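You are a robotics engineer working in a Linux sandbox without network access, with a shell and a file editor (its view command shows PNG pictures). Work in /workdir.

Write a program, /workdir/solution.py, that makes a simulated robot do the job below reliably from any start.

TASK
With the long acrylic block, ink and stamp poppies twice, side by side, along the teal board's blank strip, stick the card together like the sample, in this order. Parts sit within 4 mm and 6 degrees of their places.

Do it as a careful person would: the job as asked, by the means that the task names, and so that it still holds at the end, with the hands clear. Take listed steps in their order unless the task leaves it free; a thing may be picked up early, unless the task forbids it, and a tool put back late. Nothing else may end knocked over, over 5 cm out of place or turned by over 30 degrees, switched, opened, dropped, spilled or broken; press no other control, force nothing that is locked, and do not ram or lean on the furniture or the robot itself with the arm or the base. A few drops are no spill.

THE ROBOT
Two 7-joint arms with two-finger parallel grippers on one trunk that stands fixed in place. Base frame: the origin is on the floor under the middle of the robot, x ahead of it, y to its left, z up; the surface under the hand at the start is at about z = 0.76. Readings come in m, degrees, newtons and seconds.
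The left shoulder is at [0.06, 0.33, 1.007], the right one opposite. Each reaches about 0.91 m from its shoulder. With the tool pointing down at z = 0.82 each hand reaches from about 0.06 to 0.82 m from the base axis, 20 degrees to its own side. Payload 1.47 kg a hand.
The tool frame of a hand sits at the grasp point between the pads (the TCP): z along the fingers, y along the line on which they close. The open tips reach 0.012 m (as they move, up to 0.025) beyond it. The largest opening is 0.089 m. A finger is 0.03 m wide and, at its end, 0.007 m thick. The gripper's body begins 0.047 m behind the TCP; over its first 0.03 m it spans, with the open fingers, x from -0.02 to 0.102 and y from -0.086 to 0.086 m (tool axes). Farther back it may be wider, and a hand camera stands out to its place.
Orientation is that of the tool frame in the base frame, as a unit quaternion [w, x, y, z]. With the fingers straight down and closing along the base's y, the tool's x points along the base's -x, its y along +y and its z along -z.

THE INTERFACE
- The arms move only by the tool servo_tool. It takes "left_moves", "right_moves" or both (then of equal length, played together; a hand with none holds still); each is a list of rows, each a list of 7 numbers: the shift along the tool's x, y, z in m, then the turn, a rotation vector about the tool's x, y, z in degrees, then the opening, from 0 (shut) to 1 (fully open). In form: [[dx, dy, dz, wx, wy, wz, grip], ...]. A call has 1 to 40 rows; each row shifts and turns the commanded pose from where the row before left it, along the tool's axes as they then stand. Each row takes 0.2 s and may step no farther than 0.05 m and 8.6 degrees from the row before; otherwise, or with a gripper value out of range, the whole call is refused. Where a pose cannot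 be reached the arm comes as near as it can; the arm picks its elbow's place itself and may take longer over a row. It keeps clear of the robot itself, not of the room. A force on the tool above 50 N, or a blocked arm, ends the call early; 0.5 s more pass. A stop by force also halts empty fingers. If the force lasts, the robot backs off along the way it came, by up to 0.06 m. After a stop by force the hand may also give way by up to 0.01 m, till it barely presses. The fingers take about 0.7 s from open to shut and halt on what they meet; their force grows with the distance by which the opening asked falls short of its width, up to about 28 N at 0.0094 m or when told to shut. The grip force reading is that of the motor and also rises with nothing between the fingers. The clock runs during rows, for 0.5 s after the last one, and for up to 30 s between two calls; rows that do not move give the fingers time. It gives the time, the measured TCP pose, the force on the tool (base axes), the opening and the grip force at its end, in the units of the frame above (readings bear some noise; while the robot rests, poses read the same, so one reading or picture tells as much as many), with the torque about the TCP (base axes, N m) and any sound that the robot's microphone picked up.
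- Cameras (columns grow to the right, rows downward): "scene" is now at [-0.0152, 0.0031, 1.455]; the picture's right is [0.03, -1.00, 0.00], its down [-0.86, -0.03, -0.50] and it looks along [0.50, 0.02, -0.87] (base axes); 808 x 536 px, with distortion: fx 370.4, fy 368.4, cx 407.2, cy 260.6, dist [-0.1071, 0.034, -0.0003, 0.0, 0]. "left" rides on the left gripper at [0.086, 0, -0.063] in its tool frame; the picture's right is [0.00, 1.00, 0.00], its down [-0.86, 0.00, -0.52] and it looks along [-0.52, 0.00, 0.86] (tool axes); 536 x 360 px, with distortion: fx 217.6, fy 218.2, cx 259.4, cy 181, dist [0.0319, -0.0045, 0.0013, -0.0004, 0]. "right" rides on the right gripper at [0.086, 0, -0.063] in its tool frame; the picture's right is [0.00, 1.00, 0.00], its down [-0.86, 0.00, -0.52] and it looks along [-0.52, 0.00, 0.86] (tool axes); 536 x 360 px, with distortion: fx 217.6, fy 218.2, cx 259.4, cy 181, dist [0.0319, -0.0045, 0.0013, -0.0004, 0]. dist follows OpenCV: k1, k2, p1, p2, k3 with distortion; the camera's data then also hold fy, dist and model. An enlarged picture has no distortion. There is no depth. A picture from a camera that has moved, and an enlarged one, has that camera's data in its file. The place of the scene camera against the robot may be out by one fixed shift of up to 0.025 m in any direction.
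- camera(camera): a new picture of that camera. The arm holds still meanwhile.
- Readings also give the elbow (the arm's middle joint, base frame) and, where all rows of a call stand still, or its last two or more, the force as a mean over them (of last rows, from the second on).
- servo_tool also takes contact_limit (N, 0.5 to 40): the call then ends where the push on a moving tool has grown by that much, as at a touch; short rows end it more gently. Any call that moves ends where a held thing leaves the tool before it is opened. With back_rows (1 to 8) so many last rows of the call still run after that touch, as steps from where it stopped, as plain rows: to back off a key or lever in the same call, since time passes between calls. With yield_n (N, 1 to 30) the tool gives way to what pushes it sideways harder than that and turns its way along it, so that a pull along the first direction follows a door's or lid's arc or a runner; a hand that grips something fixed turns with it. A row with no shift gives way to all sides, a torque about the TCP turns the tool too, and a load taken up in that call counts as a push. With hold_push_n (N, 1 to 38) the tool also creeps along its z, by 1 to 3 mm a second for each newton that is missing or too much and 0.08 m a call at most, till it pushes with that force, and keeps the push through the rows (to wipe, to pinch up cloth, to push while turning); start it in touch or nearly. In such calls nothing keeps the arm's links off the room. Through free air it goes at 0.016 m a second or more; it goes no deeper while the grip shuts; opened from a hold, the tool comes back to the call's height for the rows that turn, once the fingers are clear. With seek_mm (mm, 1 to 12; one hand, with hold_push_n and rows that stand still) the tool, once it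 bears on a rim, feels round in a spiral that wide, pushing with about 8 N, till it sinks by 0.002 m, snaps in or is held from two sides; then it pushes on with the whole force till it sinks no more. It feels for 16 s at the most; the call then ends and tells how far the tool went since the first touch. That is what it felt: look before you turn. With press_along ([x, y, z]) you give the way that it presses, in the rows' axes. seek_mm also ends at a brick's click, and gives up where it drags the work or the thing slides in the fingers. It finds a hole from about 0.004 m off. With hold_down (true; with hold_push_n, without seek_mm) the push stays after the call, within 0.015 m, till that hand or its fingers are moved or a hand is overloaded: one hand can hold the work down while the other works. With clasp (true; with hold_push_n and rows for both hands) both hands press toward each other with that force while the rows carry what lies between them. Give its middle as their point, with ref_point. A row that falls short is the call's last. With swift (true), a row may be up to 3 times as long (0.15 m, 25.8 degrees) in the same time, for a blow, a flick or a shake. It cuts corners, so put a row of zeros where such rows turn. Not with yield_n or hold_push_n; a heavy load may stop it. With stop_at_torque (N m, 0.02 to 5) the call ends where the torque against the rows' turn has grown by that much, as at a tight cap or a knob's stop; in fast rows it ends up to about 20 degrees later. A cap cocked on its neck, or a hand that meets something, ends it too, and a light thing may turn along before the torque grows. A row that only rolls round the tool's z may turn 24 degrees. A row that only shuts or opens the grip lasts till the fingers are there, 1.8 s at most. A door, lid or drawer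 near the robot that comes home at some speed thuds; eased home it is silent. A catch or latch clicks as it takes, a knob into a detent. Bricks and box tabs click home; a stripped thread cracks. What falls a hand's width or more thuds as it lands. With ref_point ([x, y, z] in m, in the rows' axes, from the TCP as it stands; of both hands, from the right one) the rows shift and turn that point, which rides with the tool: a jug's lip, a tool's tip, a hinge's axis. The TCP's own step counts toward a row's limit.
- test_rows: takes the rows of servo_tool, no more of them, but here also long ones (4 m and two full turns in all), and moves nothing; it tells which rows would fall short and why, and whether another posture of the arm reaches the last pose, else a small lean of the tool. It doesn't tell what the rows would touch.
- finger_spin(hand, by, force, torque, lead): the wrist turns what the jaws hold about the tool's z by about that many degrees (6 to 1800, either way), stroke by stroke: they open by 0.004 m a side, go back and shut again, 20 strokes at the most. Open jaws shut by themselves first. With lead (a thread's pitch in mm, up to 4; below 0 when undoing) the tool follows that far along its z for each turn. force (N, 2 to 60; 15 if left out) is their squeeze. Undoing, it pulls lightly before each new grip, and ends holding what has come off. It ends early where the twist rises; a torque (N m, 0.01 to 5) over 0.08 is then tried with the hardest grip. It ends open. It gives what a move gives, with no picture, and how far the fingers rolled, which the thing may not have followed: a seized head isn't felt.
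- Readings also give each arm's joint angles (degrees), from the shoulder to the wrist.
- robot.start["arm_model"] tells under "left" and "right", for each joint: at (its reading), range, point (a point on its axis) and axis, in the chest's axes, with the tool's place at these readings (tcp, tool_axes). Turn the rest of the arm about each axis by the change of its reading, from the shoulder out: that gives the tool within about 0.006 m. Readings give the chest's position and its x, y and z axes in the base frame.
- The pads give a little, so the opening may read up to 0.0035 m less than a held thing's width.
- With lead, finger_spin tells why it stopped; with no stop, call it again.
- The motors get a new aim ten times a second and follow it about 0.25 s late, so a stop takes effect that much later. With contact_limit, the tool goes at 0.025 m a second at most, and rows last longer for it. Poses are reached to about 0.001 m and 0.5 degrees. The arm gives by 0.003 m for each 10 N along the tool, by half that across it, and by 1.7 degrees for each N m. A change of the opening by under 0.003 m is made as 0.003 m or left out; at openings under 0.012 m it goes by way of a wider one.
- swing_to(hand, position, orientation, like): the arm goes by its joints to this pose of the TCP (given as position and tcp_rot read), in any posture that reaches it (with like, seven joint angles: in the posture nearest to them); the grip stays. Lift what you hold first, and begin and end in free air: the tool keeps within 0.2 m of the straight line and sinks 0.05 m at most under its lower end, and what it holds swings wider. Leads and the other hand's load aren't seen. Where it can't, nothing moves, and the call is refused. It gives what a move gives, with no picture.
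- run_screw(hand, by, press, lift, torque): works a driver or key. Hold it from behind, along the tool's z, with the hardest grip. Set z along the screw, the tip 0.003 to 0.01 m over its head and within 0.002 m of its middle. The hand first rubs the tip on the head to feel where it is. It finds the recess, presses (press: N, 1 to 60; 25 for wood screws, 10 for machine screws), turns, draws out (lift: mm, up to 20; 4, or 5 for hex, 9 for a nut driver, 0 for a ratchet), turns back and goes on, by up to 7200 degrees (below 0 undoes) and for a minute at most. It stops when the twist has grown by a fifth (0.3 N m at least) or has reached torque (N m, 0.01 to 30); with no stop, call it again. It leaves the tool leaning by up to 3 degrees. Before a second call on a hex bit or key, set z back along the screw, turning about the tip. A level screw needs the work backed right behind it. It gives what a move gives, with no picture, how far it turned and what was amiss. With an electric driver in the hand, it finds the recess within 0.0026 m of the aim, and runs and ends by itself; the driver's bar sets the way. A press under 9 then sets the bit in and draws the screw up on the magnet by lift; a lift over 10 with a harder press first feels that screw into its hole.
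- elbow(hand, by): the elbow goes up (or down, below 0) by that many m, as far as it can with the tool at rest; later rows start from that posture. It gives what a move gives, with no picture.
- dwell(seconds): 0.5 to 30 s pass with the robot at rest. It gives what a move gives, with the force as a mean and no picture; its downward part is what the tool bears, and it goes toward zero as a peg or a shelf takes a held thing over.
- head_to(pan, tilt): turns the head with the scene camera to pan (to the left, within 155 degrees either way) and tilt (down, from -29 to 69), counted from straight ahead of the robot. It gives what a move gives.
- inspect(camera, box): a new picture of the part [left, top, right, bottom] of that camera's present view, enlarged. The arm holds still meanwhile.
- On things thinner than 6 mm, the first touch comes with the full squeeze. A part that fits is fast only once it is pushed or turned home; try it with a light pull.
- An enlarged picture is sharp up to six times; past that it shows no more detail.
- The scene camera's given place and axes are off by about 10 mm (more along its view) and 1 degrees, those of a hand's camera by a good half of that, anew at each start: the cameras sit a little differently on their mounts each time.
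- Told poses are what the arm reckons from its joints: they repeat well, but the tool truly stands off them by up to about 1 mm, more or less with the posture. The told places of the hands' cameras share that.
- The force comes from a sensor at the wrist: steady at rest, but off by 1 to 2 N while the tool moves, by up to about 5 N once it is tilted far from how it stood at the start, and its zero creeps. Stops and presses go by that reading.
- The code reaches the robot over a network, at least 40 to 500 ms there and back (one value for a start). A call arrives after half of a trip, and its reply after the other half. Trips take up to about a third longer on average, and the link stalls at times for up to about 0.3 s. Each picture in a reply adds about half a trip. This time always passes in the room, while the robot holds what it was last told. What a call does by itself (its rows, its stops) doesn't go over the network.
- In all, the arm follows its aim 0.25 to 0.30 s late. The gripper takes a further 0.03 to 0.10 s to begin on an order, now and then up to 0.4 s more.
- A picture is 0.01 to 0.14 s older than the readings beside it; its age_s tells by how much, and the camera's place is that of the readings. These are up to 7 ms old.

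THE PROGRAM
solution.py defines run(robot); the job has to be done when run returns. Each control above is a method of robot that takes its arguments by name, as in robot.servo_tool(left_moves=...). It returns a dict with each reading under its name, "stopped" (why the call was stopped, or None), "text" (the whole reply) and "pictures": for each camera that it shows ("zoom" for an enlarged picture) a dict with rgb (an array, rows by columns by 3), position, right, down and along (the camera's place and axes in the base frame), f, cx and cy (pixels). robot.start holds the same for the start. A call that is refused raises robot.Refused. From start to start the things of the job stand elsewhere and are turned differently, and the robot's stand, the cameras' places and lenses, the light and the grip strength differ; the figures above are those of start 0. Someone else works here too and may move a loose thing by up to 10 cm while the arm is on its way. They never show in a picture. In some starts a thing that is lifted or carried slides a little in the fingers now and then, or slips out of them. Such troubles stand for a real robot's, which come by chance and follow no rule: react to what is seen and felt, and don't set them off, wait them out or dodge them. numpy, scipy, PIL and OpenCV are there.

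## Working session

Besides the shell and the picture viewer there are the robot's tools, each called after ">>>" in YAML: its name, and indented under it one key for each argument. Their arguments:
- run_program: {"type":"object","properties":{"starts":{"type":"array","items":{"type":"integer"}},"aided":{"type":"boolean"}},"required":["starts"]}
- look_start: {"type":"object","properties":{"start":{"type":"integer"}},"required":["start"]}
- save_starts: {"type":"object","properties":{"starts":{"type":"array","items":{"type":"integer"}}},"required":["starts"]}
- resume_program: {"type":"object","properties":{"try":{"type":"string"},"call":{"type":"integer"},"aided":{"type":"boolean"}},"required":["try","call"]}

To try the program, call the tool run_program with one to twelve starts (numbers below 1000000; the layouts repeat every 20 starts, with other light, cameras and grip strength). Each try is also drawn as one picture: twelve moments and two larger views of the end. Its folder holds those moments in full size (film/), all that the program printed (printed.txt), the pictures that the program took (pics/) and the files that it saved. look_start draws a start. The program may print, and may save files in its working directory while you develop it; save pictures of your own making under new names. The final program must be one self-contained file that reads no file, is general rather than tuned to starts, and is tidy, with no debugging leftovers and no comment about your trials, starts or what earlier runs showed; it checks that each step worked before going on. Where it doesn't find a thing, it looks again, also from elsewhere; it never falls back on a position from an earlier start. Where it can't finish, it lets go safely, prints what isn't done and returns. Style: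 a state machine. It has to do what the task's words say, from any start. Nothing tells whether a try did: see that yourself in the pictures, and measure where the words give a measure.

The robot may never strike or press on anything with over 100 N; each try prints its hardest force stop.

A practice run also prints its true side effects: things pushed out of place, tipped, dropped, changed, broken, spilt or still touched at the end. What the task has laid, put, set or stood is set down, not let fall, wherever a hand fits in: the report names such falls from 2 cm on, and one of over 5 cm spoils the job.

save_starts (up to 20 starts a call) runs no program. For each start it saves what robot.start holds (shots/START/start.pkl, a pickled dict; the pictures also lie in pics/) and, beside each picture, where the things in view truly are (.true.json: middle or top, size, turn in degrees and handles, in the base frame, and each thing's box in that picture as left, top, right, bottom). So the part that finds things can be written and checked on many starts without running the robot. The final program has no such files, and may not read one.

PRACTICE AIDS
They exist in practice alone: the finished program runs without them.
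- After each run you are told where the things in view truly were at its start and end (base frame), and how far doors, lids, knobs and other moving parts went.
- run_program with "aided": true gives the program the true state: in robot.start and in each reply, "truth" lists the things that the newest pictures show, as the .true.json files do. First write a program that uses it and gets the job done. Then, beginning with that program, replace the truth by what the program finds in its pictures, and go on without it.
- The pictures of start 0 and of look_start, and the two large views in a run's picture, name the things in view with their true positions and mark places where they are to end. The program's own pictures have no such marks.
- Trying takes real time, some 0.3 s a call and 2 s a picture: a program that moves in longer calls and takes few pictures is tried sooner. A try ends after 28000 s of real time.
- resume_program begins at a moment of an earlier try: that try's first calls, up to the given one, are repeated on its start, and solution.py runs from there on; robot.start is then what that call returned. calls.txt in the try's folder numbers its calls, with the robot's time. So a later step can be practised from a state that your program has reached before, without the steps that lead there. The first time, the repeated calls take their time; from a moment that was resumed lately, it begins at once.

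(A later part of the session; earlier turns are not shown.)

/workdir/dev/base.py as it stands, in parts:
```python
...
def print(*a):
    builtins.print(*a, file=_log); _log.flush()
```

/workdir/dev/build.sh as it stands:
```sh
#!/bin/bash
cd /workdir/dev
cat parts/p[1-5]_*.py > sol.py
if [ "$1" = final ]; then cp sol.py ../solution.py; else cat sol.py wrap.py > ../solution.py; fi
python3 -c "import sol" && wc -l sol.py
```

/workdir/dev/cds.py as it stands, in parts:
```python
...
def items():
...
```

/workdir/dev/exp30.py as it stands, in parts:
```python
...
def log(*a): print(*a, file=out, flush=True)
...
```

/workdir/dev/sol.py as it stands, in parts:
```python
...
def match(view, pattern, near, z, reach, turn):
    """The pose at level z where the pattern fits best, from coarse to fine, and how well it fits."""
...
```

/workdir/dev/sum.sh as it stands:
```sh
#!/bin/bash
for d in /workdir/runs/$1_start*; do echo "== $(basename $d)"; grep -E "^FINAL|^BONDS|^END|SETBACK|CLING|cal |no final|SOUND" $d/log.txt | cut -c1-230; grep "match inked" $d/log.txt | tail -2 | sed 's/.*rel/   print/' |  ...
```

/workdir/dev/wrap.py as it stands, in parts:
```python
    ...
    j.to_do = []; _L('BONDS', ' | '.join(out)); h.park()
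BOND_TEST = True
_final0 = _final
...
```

>>> resume_program:
  try: "065_start15"
  call: 575
  aided: true

```text
start 15: the program ran to its end; ended at 853 s after 234 calls; force stops 0; side effects: none; picture: runs/069_start15/film.png
truly, at the start (base frame, m): long acrylic block middle [0.537, -0.312, 0.772], turned -156.0 degrees; blank strip middle [0.287, -0.112, 0.78], turned -90.0 degrees; red dotted border middle [0.365, -0.112, 0.78], turned -90.0 degrees; red dotted border middle [0.407, -0.112, 0.78], turned -90.0 degrees; green banner middle [0.403, 0.22, 0.78], turned -90.0 degrees; red paper poppy middle [0.343, 0.258, 0.78], turned -90.0 degrees; orange paper poppy middle [0.343, 0.186, 0.78], turned -90.0 degrees; black poppy centre middle [0.279, 0.258, 0.781], turned -90.0 degrees; black poppy centre middle [0.279, 0.186, 0.781], turned -90.0 degrees; black ink pad middle [0.361, -0.273, 0.769], turned -9.0 degrees; sample card easel middle [0.404, 0.06, 0.831], turned -90.0 degrees; poppy field cling stamp middle [0.537, -0.311, 0.762], turned 24.0 degrees; teal layout board middle [0.335, 0.06, 0.769], turned -90.0 degrees; cream card base middle [0.295, 0.06, 0.772], turned -90.0 degrees; grid paper middle [0.636, 0.098, 0.763], its own corners [[0.497, 0.314, 0.763], [0.496, -0.118, 0.763], [0.775, -0.119, 0.763], [0.776, 0.313, 0.763]], 100% lying open; white card strip middle [0.652, 0.095, 0.765], its own corners [[0.625, 0.166, 0.766], [0.622, 0.026, 0.765], [0.679, 0.025, 0.765], [0.682, 0.164, 0.766]], 100% lying open
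truly, at the end (base frame, m): long acrylic block middle [0.537, -0.311, 0.772], turned -156.0 degrees; blank strip middle [0.309, 0.06, 0.774], turned -89.0 degrees; red dotted border middle [0.274, 0.053, 0.774], turned -88.0 degrees; red dotted border middle [0.344, 0.059, 0.774], turned -89.0 degrees; green banner middle [0.254, 0.091, 0.774], turned -88.0 degrees; red paper poppy middle [0.254, 0.038, 0.774], turned -89.0 degrees; orange paper poppy middle [0.257, 0.007, 0.774], turned -87.0 degrees; black poppy centre middle [0.255, 0.037, 0.777], turned -91.0 degrees; black poppy centre middle [0.258, 0.006, 0.777], turned -90.0 degrees; cream card base middle [0.295, 0.06, 0.772], turned -90.0 degrees; teal layout board middle [0.334, 0.06, 0.769], turned -90.0 degrees; sample card easel middle [0.403, 0.06, 0.831], turned -90.0 degrees; stamp cleaner spray trigger middle [0.498, -0.62, 0.94], turned to -0.0 degrees (shut 0.0, open 20.0); stamp cleaner spray middle [0.525, -0.635, 0.872], turned -30.0 degrees; stamp scrub pad middle [0.545, -0.5, 0.767], turned -93.0 degrees; grid paper middle [0.636, 0.098, 0.763], its own corners [[0.497, 0.314, 0.763], [0.496, -0.118, 0.763], [0.775, -0.119, 0.763], [0.776, 0.313, 0.763]], 100% lying open
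truly, parts that move: plate of the stamping platform turns from 0 (shut) to 108 (open) degrees: -0.2 at the start, -0.2 to -0.2 on the way, -0.2 at the end; stamp cleaner spray trigger turns from 0 (shut) to 20 (open) degrees: -0 at the start, -0 to -0 on the way, -0 at the end
```

```bash
cd /workdir; cat $(ls -d runs/* | tail -1)/exp.txt
```

```text
off [ 0.00138924 -0.00066469]
red dotte (-20.5, 0) BOND n7 [0.2, 0.5, 0.5, 0.7, 2.4] max 2.4 moved -1 rel [-21   0   2] card [ 0 -1] z772 t0
blank str None BOND n10 [0.0, 0.0, -0.1, 0.0, 2.0] max 2.0 moved 0 rel [15  1  2] card [ 0 -1] z772 t0
red dotte (47.5, 0) BOND n7 [0.3, -0.1, 0.0, -0.2, 2.2] max 2.2 moved 0 rel [48  0  2] card [ 1 -1] z772 t0
green ban None BOND n13 [-0.2, 0.8, 0.2, 0.2, 1.5] max 1.5 moved 0 rel [-40  32   2] card [0 0] z772 t0
red paper None BOND n15 [0.4, 0.4, 0.7, -0.2, 2.2] max 2.2 moved -1 rel [-40 -22   2] card [0 0] z772 t0
orange pa None BOND n15 [0.1, 0.1, 0.1, 0.0, 1.0] max 1.0 moved 0 rel [-40 -53   2] card [1 0] z772 t0
black pop (-40, -21) BOND n7 [-0.2, 0.2, 0.2, 0.1, 1.0] max 1.0 moved 0 rel [-40 -23   5] card [1 0] z772 t0
black pop (-40, -52) BOND n15 [0.1, 0.7, 0.7, 0.7, 1.7] max 1.7 moved 3 rel [-37 -54   5] card [1 0] z772 t0
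red dotte (-20.5, 0) FREE n15 [0.7, 0.6, 0.6, 0.7, 0.4] max 0.7 moved 3 rel [-21  -4   2] card [1 0] z772 t0
red dotte (-20.5, 0) FREE n19 [-0.1, 0.1, 0.1, 0.1, 0.1] max 0.1 moved 3 rel [-21  -7   2] card [1 0] z772 t0
```

```bash
cd /workdir/dev; sed -i 's/^BOND_TEST = True/BOND_TEST = False/' wrap.py; ./build.sh
```

```text
1369 sol.py
```

>>> run_program:
  starts: [42,43,44,45,46,47,48,49]
  aided: true

```text
start 42: the program ran to its end; ended at 759 s after 555 calls; force stops 0; side effects: none; picture: runs/070_start42/film.png
truly, at the start (base frame, m): long acrylic block middle [0.487, -0.389, 0.772], turned -11.0 degrees; blank strip middle [0.287, -0.212, 0.78], turned -90.0 degrees; red dotted border middle [0.365, -0.212, 0.78], turned -90.0 degrees; red dotted border middle [0.407, -0.212, 0.78], turned -90.0 degrees; green banner middle [0.403, 0.12, 0.78], turned -90.0 degrees; red paper poppy middle [0.343, 0.158, 0.78], turned -90.0 degrees; orange paper poppy middle [0.343, 0.086, 0.78], turned -90.0 degrees; black poppy centre middle [0.279, 0.158, 0.781], turned -90.0 degrees; black poppy centre middle [0.279, 0.086, 0.781], turned -90.0 degrees; sample card easel middle [0.404, -0.04, 0.831], turned -90.0 degrees; teal layout board middle [0.335, -0.04, 0.769], turned -90.0 degrees; poppy field cling stamp middle [0.488, -0.389, 0.762], turned 169.0 degrees; cream card base middle [0.295, -0.04, 0.772], turned -90.0 degrees; black ink pad middle [0.324, -0.401, 0.769], turned -6.0 degrees; grid paper middle [0.636, -0.002, 0.763], its own corners [[0.497, 0.214, 0.763], [0.496, -0.218, 0.763], [0.775, -0.219, 0.763], [0.776, 0.213, 0.763]], 100% lying open; white card strip middle [0.652, -0.005, 0.765], its own corners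 [[0.625, 0.066, 0.766], [0.622, -0.074, 0.765], [0.679, -0.075, 0.765], [0.682, 0.064, 0.766]], 100% lying open
truly, at the end (base frame, m): long acrylic block middle [0.487, -0.389, 0.772], turned -11.0 degrees; blank strip middle [0.31, -0.04, 0.774], turned -90.0 degrees; red dotted border middle [0.274, -0.041, 0.774], turned -90.0 degrees; red dotted border middle [0.345, -0.041, 0.774], turned -90.0 degrees; green banner middle [0.256, -0.008, 0.774], turned -91.0 degrees; red paper poppy middle [0.254, -0.061, 0.774], turned -90.0 degrees; orange paper poppy middle [0.254, -0.092, 0.774], turned -93.0 degrees; black poppy centre middle [0.256, -0.061, 0.777], turned -90.0 degrees; black poppy centre middle [0.256, -0.092, 0.777], turned -91.0 degrees; stamp cleaner spray trigger middle [0.498, -0.72, 0.94], turned to -0.0 degrees (shut 0.0, open 20.0); black ink pad middle [0.325, -0.399, 0.769], turned -6.0 degrees; poppy field cling stamp middle [0.487, -0.39, 0.762], turned 169.0 degrees; plate of the stamping platform middle [0.576, 0.52, 0.775], turned to -0.2 degrees (shut 0.0, open 108.0); stamp cleaner spray middle [0.525, -0.735, 0.872], turned -30.0 degrees; stamp scrub pad middle [0.545, -0.6, 0.767], turned -93.0 degrees; butterfly cling stamp middle [0.58, 0.52, 0.77], turned 90.0 degrees
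truly, parts that move: plate of the stamping platform turns from 0 (shut) to 108 (open) degrees: -0.2 at the start, -0.2 to -0.2 on the way, -0.2 at the end; stamp cleaner spray trigger turns from 0 (shut) to 20 (open) degrees: -0 at the start, -0 to -0 on the way, -0 at the end; poppy stamp case lid turns from 0 (shut) to 184 (open) degrees: -0 at the start, -0 to -0 on the way, -0 at the end
The card is stamped and stuck together.

start 43: the program ran to its end; ended at 791 s after 570 calls; force stops 0; side effects: none; picture: runs/070_start43/film.png
truly, at the start (base frame, m): long acrylic block middle [0.694, -0.15, 0.772], turned -21.0 degrees; blank strip middle [0.437, -0.012, 0.78], turned -90.0 degrees; red dotted border middle [0.515, -0.012, 0.78], turned -90.0 degrees; red dotted border middle [0.557, -0.012, 0.78], turned -90.0 degrees; green banner middle [0.553, 0.32, 0.78], turned -90.0 degrees; red paper poppy middle [0.493, 0.358, 0.78], turned -90.0 degrees; orange paper poppy middle [0.493, 0.286, 0.78], turned -90.0 degrees; black poppy centre middle [0.429, 0.358, 0.781], turned -90.0 degrees; black poppy centre middle [0.429, 0.286, 0.781], turned -90.0 degrees; black ink pad middle [0.511, -0.225, 0.769], turned -3.0 degrees; sample card easel middle [0.554, 0.16, 0.831], turned -90.0 degrees; cream card base middle [0.445, 0.16, 0.772], turned -90.0 degrees; teal layout board middle [0.485, 0.16, 0.769], turned -90.0 degrees; poppy field cling stamp middle [0.694, -0.15, 0.762], turned 159.0 degrees
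truly, at the end (base frame, m): long acrylic block middle [0.694, -0.15, 0.772], turned -20.0 degrees; blank strip middle [0.457, 0.16, 0.774], turned -90.0 degrees; red dotted border middle [0.423, 0.16, 0.774], turned -90.0 degrees; red dotted border middle [0.493, 0.159, 0.774], turned -90.0 degrees; green banner middle [0.404, 0.192, 0.774], turned -90.0 degrees; red paper poppy middle [0.403, 0.139, 0.774], turned -92.0 degrees; orange paper poppy middle [0.404, 0.107, 0.774], turned -91.0 degrees; black poppy centre middle [0.404, 0.139, 0.777], turned -90.0 degrees; black poppy centre middle [0.403, 0.107, 0.777], turned -90.0 degrees; stamp cleaner spray trigger middle [0.648, -0.52, 0.94], turned to -0.0 degrees (shut 0.0, open 20.0); stamp cleaner spray middle [0.675, -0.535, 0.872], turned -30.0 degrees; black ink pad middle [0.512, -0.225, 0.769], turned -3.0 degrees
truly, parts that move: stamp cleaner spray trigger turns from 0 (shut) to 20 (open) degrees: -0 at the start, -0 to -0 on the way, -0 at the end; poppy stamp case lid turns from 0 (shut) to 184 (open) degrees: -0 at the start, -0 to -0 on the way, -0 at the end
The card is stamped and stuck together.

start 44: the program ran to its end; ended at 675 s after 567 calls; force stops 0; side effects: none; picture: runs/070_start44/film.png
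truly, at the start (base frame, m): long acrylic block middle [0.49, -0.26, 0.772], turned 104.0 degrees; blank strip middle [0.287, -0.062, 0.78], turned -90.0 degrees; red dotted border middle [0.365, -0.062, 0.78], turned -90.0 degrees; red dotted border middle [0.407, -0.062, 0.78], turned -90.0 degrees; green banner middle [0.403, 0.27, 0.78], turned -90.0 degrees; red paper poppy middle [0.343, 0.308, 0.78], turned -90.0 degrees; orange paper poppy middle [0.343, 0.236, 0.78], turned -90.0 degrees; black poppy centre middle [0.279, 0.308, 0.781], turned -90.0 degrees; black poppy centre middle [0.279, 0.236, 0.781], turned -90.0 degrees; sample card easel middle [0.404, 0.11, 0.831], turned -90.0 degrees; teal layout board middle [0.335, 0.11, 0.769], turned -90.0 degrees; cream card base middle [0.295, 0.11, 0.772], turned -90.0 degrees; black ink pad middle [0.369, -0.273, 0.769], turned 4.0 degrees; poppy field cling stamp middle [0.491, -0.259, 0.762], turned -76.0 degrees; grid paper middle [0.636, 0.148, 0.763], its own corners [[0.497, 0.364, 0.763], [0.496, -0.068, 0.763], [0.775, -0.069, 0.763], [0.776, 0.363, 0.763]], 100% lying open; dragonfly cling stamp middle [0.646, 0.298, 0.767], turned -79.0 degrees
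truly, at the end (base frame, m): long acrylic block middle [0.49, -0.259, 0.772], turned 105.0 degrees; blank strip middle [0.308, 0.11, 0.774], turned -91.0 degrees; red dotted border middle [0.272, 0.109, 0.774], turned -91.0 degrees; red dotted border middle [0.343, 0.109, 0.774], turned -91.0 degrees; green banner middle [0.254, 0.142, 0.774], turned -90.0 degrees; red paper poppy middle [0.252, 0.089, 0.774], turned -92.0 degrees; orange paper poppy middle [0.252, 0.057, 0.774], turned -92.0 degrees; black poppy centre middle [0.253, 0.088, 0.777], turned -90.0 degrees; black poppy centre middle [0.254, 0.058, 0.777], turned -91.0 degrees; stamp cleaner spray trigger middle [0.498, -0.57, 0.94], turned to -0.0 degrees (shut 0.0, open 20.0); stamp cleaner spray middle [0.525, -0.585, 0.872], turned -30.0 degrees; stamp scrub pad middle [0.545, -0.45, 0.767], turned -93.0 degrees; black ink pad middle [0.372, -0.273, 0.769], turned 4.0 degrees; plate of the stamping platform middle [0.576, 0.67, 0.775], turned to -0.2 degrees (shut 0.0, open 108.0); butterfly cling stamp middle [0.58, 0.67, 0.77], turned 90.0 degrees; poppy field cling stamp middle [0.49, -0.258, 0.762], turned -75.0 degrees
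truly, parts that move: plate of the stamping platform turns from 0 (shut) to 108 (open) degrees: -0.2 at the start, -0.2 to -0.2 on the way, -0.2 at the end; stamp cleaner spray trigger turns from 0 (shut) to 20 (open) degrees: -0 at the start, -0 to -0 on the way, -0 at the end; poppy stamp case lid turns from 0 (shut) to 184 (open) degrees: -0 at the start, -0 to -0 on the way, -0 at the end
The card is stamped and stuck together.

start 45: the program ran to its end; ended at 808 s after 567 calls; force stops 0; side effects: none; picture: runs/070_start45/film.png
truly, at the start (base frame, m): long acrylic block middle [0.677, -0.235, 0.772], turned 105.0 degrees; blank strip middle [0.437, -0.062, 0.78], turned -90.0 degrees; red dotted border middle [0.515, -0.062, 0.78], turned -90.0 degrees; red dotted border middle [0.557, -0.062, 0.78], turned -90.0 degrees; green banner middle [0.553, 0.27, 0.78], turned -90.0 degrees; red paper poppy middle [0.493, 0.308, 0.78], turned -90.0 degrees; orange paper poppy middle [0.493, 0.236, 0.78], turned -90.0 degrees; black poppy centre middle [0.429, 0.308, 0.781], turned -90.0 degrees; black poppy centre middle [0.429, 0.236, 0.781], turned -90.0 degrees; sample card easel middle [0.554, 0.11, 0.831], turned -90.0 degrees; cream card base middle [0.445, 0.11, 0.772], turned -90.0 degrees; teal layout board middle [0.485, 0.11, 0.769], turned -90.0 degrees; black ink pad middle [0.525, -0.235, 0.769], turned -10.0 degrees; poppy field cling stamp middle [0.677, -0.235, 0.762], turned -75.0 degrees
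truly, at the end (base frame, m): long acrylic block middle [0.677, -0.235, 0.772], turned 105.0 degrees; blank strip middle [0.455, 0.11, 0.774], turned -89.0 degrees; red dotted border middle [0.419, 0.109, 0.774], turned -90.0 degrees; red dotted border middle [0.49, 0.11, 0.774], turned -89.0 degrees; green banner middle [0.402, 0.141, 0.774], turned -89.0 degrees; red paper poppy middle [0.4, 0.088, 0.774], turned -91.0 degrees; orange paper poppy middle [0.4, 0.057, 0.774], turned -91.0 degrees; black poppy centre middle [0.402, 0.087, 0.777], turned -89.0 degrees; black poppy centre middle [0.4, 0.057, 0.777], turned -90.0 degrees; stamp cleaner spray trigger middle [0.648, -0.57, 0.94], turned to -0.0 degrees (shut 0.0, open 20.0); stamp cleaner spray middle [0.675, -0.585, 0.872], turned -30.0 degrees; black ink pad middle [0.525, -0.235, 0.769], turned -10.0 degrees
truly, parts that move: stamp cleaner spray trigger turns from 0 (shut) to 20 (open) degrees: -0 at the start, -0 to -0 on the way, -0 at the end; poppy stamp case lid turns from 0 (shut) to 184 (open) degrees: -0 at the start, -0 to -0 on the way, -0 at the end
The card is stamped and stuck together.

start 46: the program ran to its end; ended at 647 s after 566 calls; force stops 0; side effects: none; picture: runs/070_start46/film.png
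truly, at the start (base frame, m): long acrylic block middle [0.499, -0.415, 0.772], turned -10.0 degrees; blank strip middle [0.287, -0.162, 0.78], turned -90.0 degrees; red dotted border middle [0.365, -0.162, 0.78], turned -90.0 degrees; red dotted border middle [0.407, -0.162, 0.78], turned -90.0 degrees; green banner middle [0.403, 0.17, 0.78], turned -90.0 degrees; red paper poppy middle [0.343, 0.208, 0.78], turned -90.0 degrees; orange paper poppy middle [0.343, 0.136, 0.78], turned -90.0 degrees; black poppy centre middle [0.279, 0.208, 0.781], turned -90.0 degrees; black poppy centre middle [0.279, 0.136, 0.781], turned -90.0 degrees; sample card easel middle [0.404, 0.01, 0.831], turned -90.0 degrees; grid paper middle [0.636, 0.048, 0.763], its own corners [[0.497, 0.264, 0.763], [0.496, -0.168, 0.763], [0.775, -0.169, 0.763], [0.776, 0.263, 0.763]], 100% lying open; folded white card base middle [0.654, 0.072, 0.764], its own corners [[0.603, 0.142, 0.765], [0.603, 0.002, 0.765], [0.603, 0.002, 0.764], [0.603, 0.142, 0.764]], 52% lying open; white card strip middle [0.652, 0.045, 0.765], its own corners [[0.625, 0.116, 0.766], [0.622, -0.024, 0.765], [0.679, -0.025, 0.765], [0.682, 0.114, 0.766]], 100% lying open; dragonfly cling stamp middle [0.646, 0.198, 0.767], turned -79.0 degrees; black ink pad middle [0.342, -0.335, 0.769], turned -9.0 degrees; teal layout board middle [0.335, 0.01, 0.769], turned -90.0 degrees
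truly, at the end (base frame, m): long acrylic block middle [0.5, -0.415, 0.772], turned -10.0 degrees; blank strip middle [0.309, 0.011, 0.774], turned -90.0 degrees; red dotted border middle [0.273, 0.01, 0.774], turned -90.0 degrees; red dotted border middle [0.343, 0.009, 0.774], turned -90.0 degrees; green banner middle [0.255, 0.042, 0.774], turned -91.0 degrees; red paper poppy middle [0.254, -0.011, 0.774], turned -93.0 degrees; orange paper poppy middle [0.253, -0.042, 0.774], turned -93.0 degrees; black poppy centre middle [0.254, -0.012, 0.777], turned -90.0 degrees; black poppy centre middle [0.254, -0.042, 0.777], turned -90.0 degrees; stamp cleaner spray trigger middle [0.498, -0.67, 0.94], turned to -0.0 degrees (shut 0.0, open 20.0); stamp cleaner spray middle [0.525, -0.685, 0.872], turned -30.0 degrees; black ink pad middle [0.34, -0.336, 0.769], turned -9.0 degrees; poppy field cling stamp middle [0.5, -0.415, 0.762], turned 170.0 degrees; stamp scrub pad middle [0.545, -0.55, 0.767], turned -93.0 degrees; plate of the stamping platform middle [0.576, 0.57, 0.775], turned to -0.2 degrees (shut 0.0, open 108.0); butterfly cling stamp middle [0.58, 0.57, 0.77], turned 90.0 degrees
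truly, parts that move: stamp cleaner spray trigger turns from 0 (shut) to 20 (open) degrees: -0 at the start, -0 to -0 on the way, -0 at the end; plate of the stamping platform turns from 0 (shut) to 108 (open) degrees: -0.2 at the start, -0.2 to -0.2 on the way, -0.2 at the end; poppy stamp case lid turns from 0 (shut) to 184 (open) degrees: -0 at the start, -0 to -0 on the way, -0 at the end
The card is stamped and stuck together.

start 47: the program ran to its end; ended at 768 s after 600 calls; force stops 0; side effects: none; picture: runs/070_start47/film.png
truly, at the start (base frame, m): long acrylic block middle [0.592, -0.325, 0.772], turned 92.0 degrees; blank strip middle [0.337, -0.112, 0.78], turned -90.0 degrees; red dotted border middle [0.415, -0.112, 0.78], turned -90.0 degrees; red dotted border middle [0.457, -0.112, 0.78], turned -90.0 degrees; green banner middle [0.453, 0.22, 0.78], turned -90.0 degrees; red paper poppy middle [0.393, 0.258, 0.78], turned -90.0 degrees; orange paper poppy middle [0.393, 0.186, 0.78], turned -90.0 degrees; black poppy centre middle [0.329, 0.258, 0.781], turned -90.0 degrees; black poppy centre middle [0.329, 0.186, 0.781], turned -90.0 degrees; sample card easel middle [0.454, 0.06, 0.831], turned -90.0 degrees; black ink pad middle [0.408, -0.281, 0.769], turned -5.0 degrees; cream card base middle [0.345, 0.06, 0.772], turned -90.0 degrees; teal layout board middle [0.385, 0.06, 0.769], turned -90.0 degrees; poppy field cling stamp middle [0.592, -0.325, 0.762], turned -88.0 degrees; grid paper middle [0.686, 0.098, 0.763], its own corners [[0.547, 0.314, 0.763], [0.546, -0.118, 0.763], [0.825, -0.119, 0.763], [0.826, 0.313, 0.763]], 100% lying open
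truly, at the end (base frame, m): long acrylic block middle [0.592, -0.326, 0.772], turned 91.0 degrees; blank strip middle [0.358, 0.06, 0.774], turned -91.0 degrees; red dotted border middle [0.322, 0.059, 0.774], turned -92.0 degrees; red dotted border middle [0.393, 0.06, 0.774], turned -91.0 degrees; green banner middle [0.305, 0.091, 0.774], turned -89.0 degrees; red paper poppy middle [0.302, 0.039, 0.774], turned -89.0 degrees; orange paper poppy middle [0.302, 0.008, 0.774], turned -90.0 degrees; black poppy centre middle [0.303, 0.039, 0.777], turned -91.0 degrees; black poppy centre middle [0.304, 0.008, 0.777], turned -90.0 degrees; stamp cleaner spray trigger middle [0.548, -0.62, 0.94], turned to -0.0 degrees (shut 0.0, open 20.0); stamp cleaner spray middle [0.575, -0.635, 0.872], turned -30.0 degrees; black ink pad middle [0.408, -0.282, 0.769], turned -4.0 degrees; stamp scrub pad middle [0.595, -0.5, 0.767], turned -93.0 degrees; plate of the stamping platform middle [0.626, 0.62, 0.775], turned to -0.2 degrees (shut 0.0, open 108.0); butterfly cling stamp middle [0.63, 0.62, 0.77], turned 90.0 degrees; poppy field cling stamp middle [0.592, -0.326, 0.762], turned -89.0 degrees
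truly, parts that move: plate of the stamping platform turns from 0 (shut) to 108 (open) degrees: -0.2 at the start, -0.2 to -0.2 on the way, -0.2 at the end; stamp cleaner spray trigger turns from 0 (shut) to 20 (open) degrees: -0 at the start, -0 to -0 on the way, -0 at the end; poppy stamp case lid turns from 0 (shut) to 184 (open) degrees: -0 at the start, -0 to -0 on the way, -0 at the end
The card is stamped and stuck together.

start 48: the program ran to its end; ended at 893 s after 596 calls; force stops 0; side effects: none; picture: runs/070_start48/film.png
truly, at the start (base frame, m): long acrylic block middle [0.544, -0.323, 0.772], turned 99.0 degrees; blank strip middle [0.337, -0.112, 0.78], turned -90.0 degrees; red dotted border middle [0.415, -0.112, 0.78], turned -90.0 degrees; red dotted border middle [0.457, -0.112, 0.78], turned -90.0 degrees; green banner middle [0.453, 0.22, 0.78], turned -90.0 degrees; red paper poppy middle [0.393, 0.258, 0.78], turned -90.0 degrees; orange paper poppy middle [0.393, 0.186, 0.78], turned -90.0 degrees; black poppy centre middle [0.329, 0.258, 0.781], turned -90.0 degrees; black poppy centre middle [0.329, 0.186, 0.781], turned -90.0 degrees; sample card easel middle [0.454, 0.06, 0.831], turned -90.0 degrees; teal layout board middle [0.385, 0.06, 0.769], turned -90.0 degrees; cream card base middle [0.345, 0.06, 0.772], turned -90.0 degrees; black ink pad middle [0.378, -0.344, 0.769], turned 5.0 degrees; poppy field cling stamp middle [0.545, -0.323, 0.762], turned -81.0 degrees; grid paper middle [0.686, 0.098, 0.763], its own corners [[0.547, 0.314, 0.763], [0.546, -0.118, 0.763], [0.825, -0.119, 0.763], [0.826, 0.313, 0.763]], 100% lying open; white card strip middle [0.702, 0.095, 0.765], its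 own corners [[0.675, 0.166, 0.766], [0.672, 0.026, 0.765], [0.729, 0.025, 0.765], [0.732, 0.164, 0.766]], 100% lying open
truly, at the end (base frame, m): long acrylic block middle [0.545, -0.323, 0.772], turned 99.0 degrees; blank strip middle [0.356, 0.06, 0.774], turned -89.0 degrees; red dotted border middle [0.32, 0.059, 0.774], turned -89.0 degrees; red dotted border middle [0.391, 0.059, 0.774], turned -90.0 degrees; green banner middle [0.303, 0.091, 0.774], turned -90.0 degrees; red paper poppy middle [0.303, 0.039, 0.774], turned -90.0 degrees; orange paper poppy middle [0.302, 0.008, 0.774], turned -92.0 degrees; black poppy centre middle [0.303, 0.039, 0.777], turned -90.0 degrees; black poppy centre middle [0.303, 0.008, 0.777], turned -90.0 degrees; stamp cleaner spray trigger middle [0.548, -0.62, 0.94], turned to -0.0 degrees (shut 0.0, open 20.0); black ink pad middle [0.378, -0.344, 0.769], turned 5.0 degrees; stamp cleaner spray middle [0.575, -0.635, 0.872], turned -30.0 degrees; stamp scrub pad middle [0.595, -0.5, 0.767], turned -93.0 degrees; poppy field cling stamp middle [0.545, -0.323, 0.762], turned -81.0 degrees; plate of the stamping platform middle [0.626, 0.62, 0.775], turned to -0.2 degrees (shut 0.0, open 108.0); butterfly cling stamp middle [0.63, 0.62, 0.77], turned 90.0 degrees
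truly, parts that move: plate of the stamping platform turns from 0 (shut) to 108 (open) degrees: -0.2 at the start, -0.2 to -0.2 on the way, -0.2 at the end; stamp cleaner spray trigger turns from 0 (shut) to 20 (open) degrees: -0 at the start, -0 to -0 on the way, -0 at the end; poppy stamp case lid turns from 0 (shut) to 184 (open) degrees: -0 at the start, -0 to -0 on the way, -0 at the end
The card is stamped and stuck together.

start 49: the program ran to its end; ended at 772 s after 585 calls; force stops 0; side effects: none; picture: runs/070_start49/film.png
truly, at the start (base frame, m): long acrylic block middle [0.483, -0.228, 0.772], turned 119.0 degrees; blank strip middle [0.287, -0.012, 0.78], turned -90.0 degrees; red dotted border middle [0.365, -0.012, 0.78], turned -90.0 degrees; red dotted border middle [0.407, -0.012, 0.78], turned -90.0 degrees; green banner middle [0.403, 0.32, 0.78], turned -90.0 degrees; red paper poppy middle [0.343, 0.358, 0.78], turned -90.0 degrees; orange paper poppy middle [0.343, 0.286, 0.78], turned -90.0 degrees; black poppy centre middle [0.279, 0.358, 0.781], turned -90.0 degrees; black poppy centre middle [0.279, 0.286, 0.781], turned -90.0 degrees; sample card easel middle [0.404, 0.16, 0.831], turned -90.0 degrees; teal layout board middle [0.335, 0.16, 0.769], turned -90.0 degrees; cream card base middle [0.295, 0.16, 0.772], turned -90.0 degrees; black ink pad middle [0.353, -0.246, 0.769], turned 3.0 degrees; poppy field cling stamp middle [0.484, -0.228, 0.762], turned -61.0 degrees; grid paper middle [0.636, 0.198, 0.763], its own corners [[0.497, 0.414, 0.763], [0.496, -0.018, 0.763], [0.775, -0.019, 0.763], [0.776, 0.413, 0.763]], 100% lying open; white card strip middle [0.652, 0.195, 0.765], its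 own corners [[0.625, 0.266, 0.766], [0.622, 0.126, 0.765], [0.679, 0.125, 0.765], [0.683, 0.264, 0.766]], 100% lying open
truly, at the end (base frame, m): long acrylic block middle [0.483, -0.228, 0.772], turned 120.0 degrees; blank strip middle [0.305, 0.16, 0.774], turned -90.0 degrees; red dotted border middle [0.269, 0.159, 0.774], turned -91.0 degrees; red dotted border middle [0.339, 0.16, 0.774], turned -91.0 degrees; green banner middle [0.25, 0.191, 0.774], turned -90.0 degrees; red paper poppy middle [0.25, 0.138, 0.774], turned -91.0 degrees; orange paper poppy middle [0.249, 0.106, 0.774], turned -91.0 degrees; black poppy centre middle [0.25, 0.137, 0.777], turned -88.0 degrees; black poppy centre middle [0.25, 0.106, 0.777], turned -90.0 degrees; stamp cleaner spray trigger middle [0.498, -0.52, 0.94], turned to -0.0 degrees (shut 0.0, open 20.0); stamp cleaner spray middle [0.525, -0.535, 0.872], turned -30.0 degrees; stamp scrub pad middle [0.545, -0.4, 0.767], turned -93.0 degrees; black ink pad middle [0.354, -0.245, 0.769], turned 4.0 degrees; sample card easel middle [0.399, 0.161, 0.831], turned -89.0 degrees; plate of the stamping platform middle [0.576, 0.72, 0.775], turned to -0.2 degrees (shut 0.0, open 108.0); poppy field cling stamp middle [0.483, -0.228, 0.762], turned -60.0 degrees
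truly, parts that move: plate of the stamping platform turns from 0 (shut) to 108 (open) degrees: -0.2 at the start, -0.2 to -0.2 on the way, -0.2 at the end; stamp cleaner spray trigger turns from 0 (shut) to 20 (open) degrees: -0 at the start, -0 to -0 on the way, -0 at the end
The card is stamped and stuck together.
```

```bash
cd /workdir; dev/sum.sh 070 | grep -v "cal "
```

```text
== 070_start42
FINAL card [0.296, -0.04, 0.772] -90.0 | blastr 1,0,0,z2 | redbor -1,-1,0,z2 | redbor 1,-1,0,z2 | greban 0,0,-1,z2 | redpop -2,0,0,z2 | orapop -2,0,-3,z2 | blacen 0,0,0,z5 | blacen 0,0,-1,z5
END 555 122 758.5
   print (-0.9,0.6,-0.6) q 0.81    print (-0.3,1.5,0.0) q 0.80 
== 070_start43
FINAL card [0.444, 0.16, 0.772] -90.0 | blastr -0,0,0,z2 | redbor -1,0,0,z2 | redbor 1,-1,0,z2 | greban 0,0,0,z2 | redpop -1,0,-2,z2 | orapop 0,-1,-1,z2 | blacen 0,0,0,z5 | blacen -1,-1,0,z5
END 570 122 790.6
   print (0.1,1.2,-1.2) q 0.79    print (-1.2,1.2,-1.0) q 0.79 
== 070_start44
FINAL card [0.294, 0.11, 0.772] -90.0 | blastr 1,0,-1,z2 | redbor -1,-1,-1,z2 | redbor 2,-1,-1,z2 | greban 0,-0,0,z2 | redpop -2,-0,-2,z2 | orapop -2,-1,-2,z2 | blacen -1,-1,0,z5 | blacen 0,0,-1,z5
END 567 122 675.2
   print (-0.2,1.2,-1.2) q 0.80    print (-1.2,-0.0,-1.0) q 0.81 
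== 070_start45
FINAL card [0.441, 0.109, 0.772] -90.0 | blastr 1,1,1,z2 | redbor -2,0,0,z2 | redbor 1,1,1,z2 | greban 1,-0,1,z2 | redpop -1,-0,-1,z2 | orapop -1,0,-1,z2 | blacen 1,-1,1,z5 | blacen -1,0,0,z5
END 567 117 807.4
   print (0.0,0.0,-0.4) q 0.81    print (-0.6,-0.6,-0.4) q 0.79 
== 070_start46
FINAL card [0.295, 0.01, 0.772] -90.0 | blastr 1,1,0,z2 | redbor -1,0,0,z2 | redbor 1,-1,0,z2 | greban 0,0,-1,z2 | redpop -1,0,-3,z2 | orapop -2,-0,-3,z2 | blacen -1,-1,0,z5 | blacen -1,-0,0,z5
END 566 123 646.9
   print (-0.6,0.0,-0.6) q 0.80    print (-1.2,0.6,-0.6) q 0.80 
== 070_start47
FINAL card [0.345, 0.06, 0.772] -90.0 | blastr -0,0,-1,z2 | redbor -2,-1,-2,z2 | redbor 1,0,-1,z2 | greban 0,-1,1,z2 | redpop -3,0,1,z2 | orapop -3,0,0,z2 | blacen -2,0,-1,z5 | blacen -1,0,0,z5
END 600 128 767.2
   print (-0.3,2.1,-0.6) q 0.79    print (-1.8,2.4,-0.6) q 0.80 
== 070_start48
FINAL card [0.342, 0.06, 0.772] -90.0 | blastr 0,0,1,z2 | redbor -2,-1,1,z2 | redbor 1,-1,0,z2 | greban 1,-1,0,z2 | redpop 1,0,0,z2 | orapop -0,0,-2,z2 | blacen 1,0,0,z5 | blacen 1,0,0,z5
END 596 124 891.7
   print (-0.6,-0.3,-0.6) q 0.81    print (0.3,-1.2,-0.6) q 0.81 
== 070_start49
FINAL card [0.291, 0.159, 0.772] -89.0 | blastr 1,1,-1,z2 | redbor -1,0,-2,z2 | redbor 1,0,-2,z2 | greban -0,1,-1,z2 | redpop -1,1,-2,z2 | orapop -3,-0,-2,z2 | blacen -1,-0,1,z5 | blacen -2,-0,-1,z5
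END 585 122 771.3
   print (-0.6,0.9,-0.6) q 0.80    print (-1.2,1.8,-1.0) q 0.80 
```

```bash
cd /workdir; for s in 42 43 44 45 46 47 48 49; do f=runs/070_start$s/log.txt; echo "== $s: $(grep -c '^NUDGE' $f) nudges $(grep -c '^BRUSH' $f) brushes"; grep -E "LAID (orange|red) poppy p|aim " $f | grep -B1 -E "LAID" | grep -v '^--' | sed 's/   LAID //; s/pressed //; s/ poppy//' | tr '\n' '|'; echo; done; python3 - <<'E'
import glob,re,collections,numpy as np
Q=collections.defaultdict(list)
for f in sorted(glob.glob('/workdir/runs/070*/log.txt')):
    for l in open(f):
        m=re.match(r"\s+see (.*?) (\(.*?\)) q ([\d.]+) near (\(.*?\)) base ([\d.]+)",l)
        if m and float(m[5])<790: Q[(m[1][-12:],'stand' if float(m[5])>778 else 'low')].append(float(m[3]))
print({k:(min(v),np.median(v)) for k,v in sorted(Q.items())})
E
```

```text
== 42: 0 nudges 0 brushes
   aim (-41.3,-52.0,0.0)|orange False err (-2.5,0.8,-3.2) gap 3.1|orange True err (-2.6,0.7,-3.7) gap 3.2|   aim (-41.5,-21.0,0.0)|red False err (-1.7,-0.3,-0.2) gap 1.9|red True err (-1.7,-0.3,-1.0) gap 1.9|
== 43: 0 nudges 1 brushes
   aim (-41.5,-52.0,0.0)|orange False err (-0.6,0.2,-0.6) gap 1.1|orange True err (-0.7,0.2,-0.4) gap 1.2|   aim (-41.2,-21.0,0.0)|red False err (-0.8,-0.3,-1.4) gap 1.5|red True err (-0.8,-0.4,-2.7) gap 1.5|
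== 44: 0 nudges 1 brushes
   aim (-41.8,-52.0,0.0)|orange False err (-2.2,0.0,-3.3) gap 1.6|orange True err (-2.4,-0.2,-2.5) gap 1.7|   aim (-41.8,-21.0,0.0)|red False err (-1.8,-0.2,-2.2) gap 1.9|red True err (-1.5,-0.0,-1.4) gap 1.6|
== 45: 0 nudges 2 brushes
   aim (-41.8,-52.0,0.0)|orange False err (-1.3,0.1,-1.4) gap 1.5|orange True err (-1.5,0.0,-2.5) gap 1.6|   aim (-41.7,-21.0,0.0)|red False err (-0.4,-0.5,-1.0) gap 0.6|red False err (-0.5,-0.6,-1.9) gap 0.6|red True err (-0.3,-0.7,-1.9) gap 0.5|
== 46: 0 nudges 1 brushes
   aim (-41.5,-52.0,0.0)|orange False err (-2.1,0.3,-2.6) gap 2.4|orange True err (-2.2,0.4,-2.0) gap 2.5|   aim (-41.5,-21.0,0.0)|red False err (-0.7,-0.3,-2.3) gap 1.0|red True err (-0.8,-0.3,-2.3) gap 1.1|
== 47: 0 nudges 2 brushes
   aim (-41.8,-52.0,1.0)|orange False err (-2.2,0.7,-0.8) gap 0.5|orange False err (-2.0,0.5,-0.1) gap 0.3|orange True err (-1.9,0.6,-0.4) gap 0.2|   aim (-41.8,-21.0,0.0)|red False err (-2.2,0.2,0.7) gap 1.4|red True err (-2.4,0.3,0.8) gap 1.7|
== 48: 1 nudges 1 brushes
   aim (-40.2,-52.0,0.0)|orange False err (-0.3,0.4,-2.8) gap 2.0|orange True err (-0.6,0.2,-2.6) gap 2.4|   aim (-40.8,-21.0,0.0)|red False err (0.6,0.7,0.1) gap 0.6|red False err (0.8,0.5,-0.7) gap 0.4|red True err (0.8,0.7,0.0) gap 0.3|
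== 49: 0 nudges 1 brushes
   aim (-41.7,-52.0,0.0)|orange False err (-1.9,-0.9,-1.5) gap 1.4|orange True err (-1.9,-1.0,-2.0) gap 1.4|   aim (-41.7,-21.0,0.0)|red False err (-0.8,-0.2,-2.3) gap 0.9|red True err (-0.5,-0.2,-1.1) gap 0.6|
{('banner', 'low'): (0.89, np.float64(0.93)), ('banner', 'stand'): (0.9, np.float64(0.945)), ('crylic block', 'low'): (0.45, np.float64(0.71)), ('ink pad', 'low'): (0.75, np.float64(0.85)), ('lower border', 'low'): (0.74, np.float64(0.97)), ('lower border', 'stand'): (0.95, np.float64(0.97)), ('orange poppy', 'low'): (0.79, np.float64(0.91)), ('orange poppy', 'stand'): (0.8, np.float64(0.89)), ("ppy's centre", 'low'): (0.83, np.float64(0.86)), ("ppy's centre", 'stand'): (0.8, np.float64(0.865)), ('red poppy', 'low'): (0.9, np.float64(0.94)), ('red poppy', 'stand'): (0.87, np.float64(0.9450000000000001)), ('strip', 'low'): (0.82, np.float64(0.94)), ('strip', 'stand'): (0.8, np.float64(0.91)), ('upper border', 'low'): (0.74, np.float64(0.96)), ('upper border', 'stand'): (0.95, np.float64(0.97))}
```

```bash
cd /workdir; for d in runs/0[3-7]*; do [ -f $d/log.txt ] || continue; grep -q "^CALIBRATE" $d/log.txt || continue; n=$(grep -E "SETBACK" $d/log.txt | sed 's/   SETBACK //' | cut -c1-60 | sort | uniq -c | tr -s ' ' | tr '\n' ';'); c=$(grep -c "^   CLING" $d/log.txt); echo "$(basename $d) cling $c | $n | $(tail -1 $d/printed.txt 2>/dev/null | cut -c1-70)"; done | cut -c1-260; python3 -m pyflakes dev/sol.py 2>&1 | head; awk 'length>120' dev/sol.py | wc -l
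```

```text
038_start0 cling 0 |  1 find stopped in row 3 (left hand): the force on the tool pas; 2 find stopped in row 4 (left hand): the force on the tool pas; 1 find the orange poppy's centre is not seen clearly; 2 pick stopped in row 1 (left hand): the force on the to
038_start12 cling 1 |  | The card is stamped and stuck together.
038_start2 cling 2 |  | The card is stamped and stuck together.
038_start3 cling 1 |  | The card is stamped and stuck together.
040_start0 cling 3 |  1 ink stopped in row 3 (right hand): the held thing left the t; 1 recover stopped in row 1 (right hand): the held thing left t; | The card is stamped and stuck together.
040_start1 cling 1 |  | The card is stamped and stuck together.
040_start12 cling 3 |  | The card is stamped and stuck together.
040_start3 cling 1 |  | The card is stamped and stuck together.
040_start4 cling 1 |  1 find the lower border is not seen clearly; 1 find the right arm fell short; 1 ink nothing bore the push; 1 put_back stopped in row 15 (right hand): the held thing left; 1 put_back the acrylic block slipped out; 7 recover the right arm f
040_start5 cling 2 |  | The card is stamped and stuck together.
040_start6 cling 2 |  | The card is stamped and stuck together.
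040_start7 cling 3 |  | The card is stamped and stuck together.
043_start10 cling 0 |  7 pick the fingers landed on something at the lower border; | Not done: the lower border is not stuck on; the upper border is not st
043_start8 cling 0 |  7 pick the fingers landed on something at the strip; | Not done: the strip is not stuck on; the lower border is not stuck on;
043_start9 cling 0 |  1 pick the fingers landed on something at the strip; 6 pick the fingers missed the strip; | Not done: the strip is not stuck on; the lower border is not stuck on;
056_start10 cling 0 |  1 find the red poppy is nowhere in sight; 1 put_back stopped in row 1 (right hand): the held thing left ; 8 recover the red poppy is nowhere in sight; | Not done: the red poppy is not stuck on; the banner is not stuck on; t
056_start11 cling 0 |  | The card is stamped and stuck together.
056_start13 cling 0 |  | The card is stamped and stuck together.
056_start14 cling 0 |  | The card is stamped and stuck together.
056_start8 cling 0 |  | The card is stamped and stuck together.
056_start9 cling 0 |  1 lay stopped in row 7 (right hand): the held thing left the t; 1 recover stopped in row 1 (right hand): the held thing left t; | The card is stamped and stuck together.
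064_start10 cling 0 |  9 press the fingertips met nothing at the strip; | Not done: the strip is not stuck on; the lower border is not stuck on;
064_start15 cling 0 |  9 press the fingertips met nothing at the strip; | Not done: the strip is not stuck on; the lower border is not stuck on;
064_start16 cling 0 |  9 press the fingertips met nothing at the strip; | Not done: the strip is not stuck on; the lower border is not stuck on;
064_start17 cling 0 |  9 press the fingertips met nothing at the strip; | Not done: the strip is not stuck on; the lower border is not stuck on;
065_start10 cling 0 |  | The card is stamped and stuck together.
065_start15 cling 0 |  | The card is stamped and stuck together.
065_start16 cling 1 |  | The card is stamped and stuck together.
065_start17 cling 0 |  | The card is stamped and stuck together.
070_start42 cling 0 |  | The card is stamped and stuck together.
070_start43 cling 0 |  | The card is stamped and stuck together.
070_start44 cling 0 |  | The card is stamped and stuck together.
070_start45 cling 0 |  | The card is stamped and stuck together.
070_start46 cling 0 |  | The card is stamped and stuck together.
070_start47 cling 0 |  | The card is stamped and stuck together.
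070_start48 cling 0 |  | The card is stamped and stuck together.
070_start49 cling 0 |  | The card is stamped and stuck together.
python3.13: No module named pyflakes
3
```

```bash
cd /workdir; grep -n -A48 "SETBACK lay" runs/056_start9/log.txt | grep -vE "pic |cardfit|settle|lift " | cut -c1-170 | head -44; ls runs | sed -n '/^04[4-9]/p;/^05[0-5]/p' | tr '\n' ' '; ls dev/*.py | tr '\n' ' '
```

```text
214:   SETBACK lay stopped in row 7 (right hand): the held thing left the tool; the commanded pose is now the measured one
215-RECOVER strip call 219 t 248.4 cpu 30
216-   STOP 220 stopped in row 1 (right hand): the held thing left the tool; the commanded pose is now the measured one
217-   SETBACK recover stopped in row 1 (right hand): the held thing left the tool; the commanded pose is now the measured one
218-RECOVER strip call 220 t 249.3 cpu 30
220-   see strip None q 0.63 near (315.8,158.6,-0.5) base 760.0
221-   see strip (315.0,158.9,-1.0) q 0.94 near (315.8,158.6,-0.5) base 772.6 card (18.3,0.3,-0.5)
222-   see strip (315.3,161.8,-1.0) q 0.80 near (315.8,158.6,-0.5) base 778.8 card (18.6,3.1,-0.5)
225-   see strip None q 0.52 near (315.0,158.9,-1.0) base 760.0
226-   see strip None q 0.53 near (315.0,158.9,-1.0) base 760.0
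227-   see strip (315.0,158.5,-1.0) q 0.95 near (315.0,158.9,-1.0) base 771.0 card (18.3,-0.2,-0.5)
228-   see strip (314.7,158.1,-1.0) q 0.94 near (315.0,158.9,-1.0) base 771.0 card (18.0,-0.5,-0.5)
229-   see strip (315.0,158.9,-1.0) q 0.96 near (315.0,158.9,-1.0) base 772.6 card (18.3,0.3,-0.5)
230-   see strip (314.7,158.9,-1.0) q 0.95 near (315.0,158.9,-1.0) base 772.6 card (18.0,0.3,-0.5)
231-   see strip (315.0,159.7,-1.0) q 0.90 near (315.0,158.9,-1.0) base 775.0 card (18.3,1.1,-0.5)
232-   see strip (314.8,160.4,-1.0) q 0.90 near (315.0,158.9,-1.0) base 775.0 card (18.1,1.7,-0.5)
233-   see strip (315.4,160.9,-0.9) q 0.72 near (315.0,158.9,-1.0) base 778.8 card (18.7,2.2,-0.4)
234-   see strip (315.1,162.5,-1.0) q 0.74 near (315.0,158.9,-1.0) base 778.8 card (18.4,3.8,-0.5)
235-   see strip None q 0.61 near (315.0,158.9,-1.0) base 781.2
236-   see strip None q 0.64 near (315.0,158.9,-1.0) base 781.2
237-FIND strip call 229 t 258.6 cpu 37
239-   see strip (314.7,158.9,-1.0) q 0.95 near (314.7,158.9,-1.0) base 772.6 card (18.0,0.3,-0.5)
241-   LAID strip pressed False err (4.7,-0.2,-0.4) gap 1000.0
242-NUDGE strip call 232 t 267.6 cpu 38
243-   aim (13.5,0.0,0.0)
244-   open 0.0 gap 0.0 gf 22.9 at [315.6, 159.2, 831.1] F [0.2, 0.0, 0.1]
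246-   touch False at [354.7, 206.5, 799.4] tip 774.1 low 798.7 F [-0.2, 0.3, 0.4]
247-      true blank strip: (312, 161, 774, -90, 0)
248-   sweep [-8.0, 0.1, 0.0] stop False at [49.5, 47.9] z 774.1 F [0.1, 0.1, 0.3]
249-FIND strip call 240 t 276.5 cpu 38
251-   see strip (312.4,159.0,-0.5) q 0.93 near (312.4,159.0,-1.0) base 772.6 card (15.8,-0.1,0.1)
253-   LAID strip pressed False err (3.5,0.2,-0.1) gap 1000.0
254-NUDGE strip call 243 t 279.9 cpu 39
255-   aim (13.5,0.0,0.0)
256-   open 0.0 gap 0.0 gf 20.3 at [311.9, 158.9, 830.8] F [0.2, -0.2, 0.1]
258-   touch False at [352.5, 206.9, 798.8] tip 773.5 low 798.7 F [0.4, 0.3, -0.1]
259-      true blank strip: (310, 161, 774, -90, 0)
260-   sweep [-6.5, 0.0, 0.0] stop False at [50.1, 47.6] z 773.0 F [0.8, 0.4, 0.0]
261-FIND strip call 250 t 287.6 cpu 39
044_start12 045_start12 046_start12 047_start12 048_start12 049_start12 050_start12 051_start12 052_start12 053_start12 054_start12 055_start12 dev/base.py dev/cal10.py dev/cal_test.py dev/cam.py dev/cds.py dev/collect.py dev/core0.py dev/devopts.py dev/ds.py dev/ed.py dev/exp1.py dev/exp10.py dev/exp11.py dev/exp12.py dev/exp13.py dev/exp14.py dev/exp15.py dev/exp2.py dev/exp20.py dev/exp21.py dev/exp22.py dev/exp23.py dev/exp24.py dev/exp25.py dev/exp26.py dev/exp3.py dev/exp30.py dev/exp4.py dev/exp5.py dev/exp6.py dev/exp7.py dev/exp8.py dev/exp9.py dev/explib.py dev/geo1.py dev/geo2.py dev/keep_dev.py dev/lib2.py dev/mont.py dev/ortho.py dev/pics.py dev/resume_parts.py dev/resume_probe.py dev/sol.py dev/stats.py dev/t2.py dev/t3.py dev/t4.py dev/t5.py dev/t6.py dev/t_vis.py dev/vis.py dev/wrap.py 
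```

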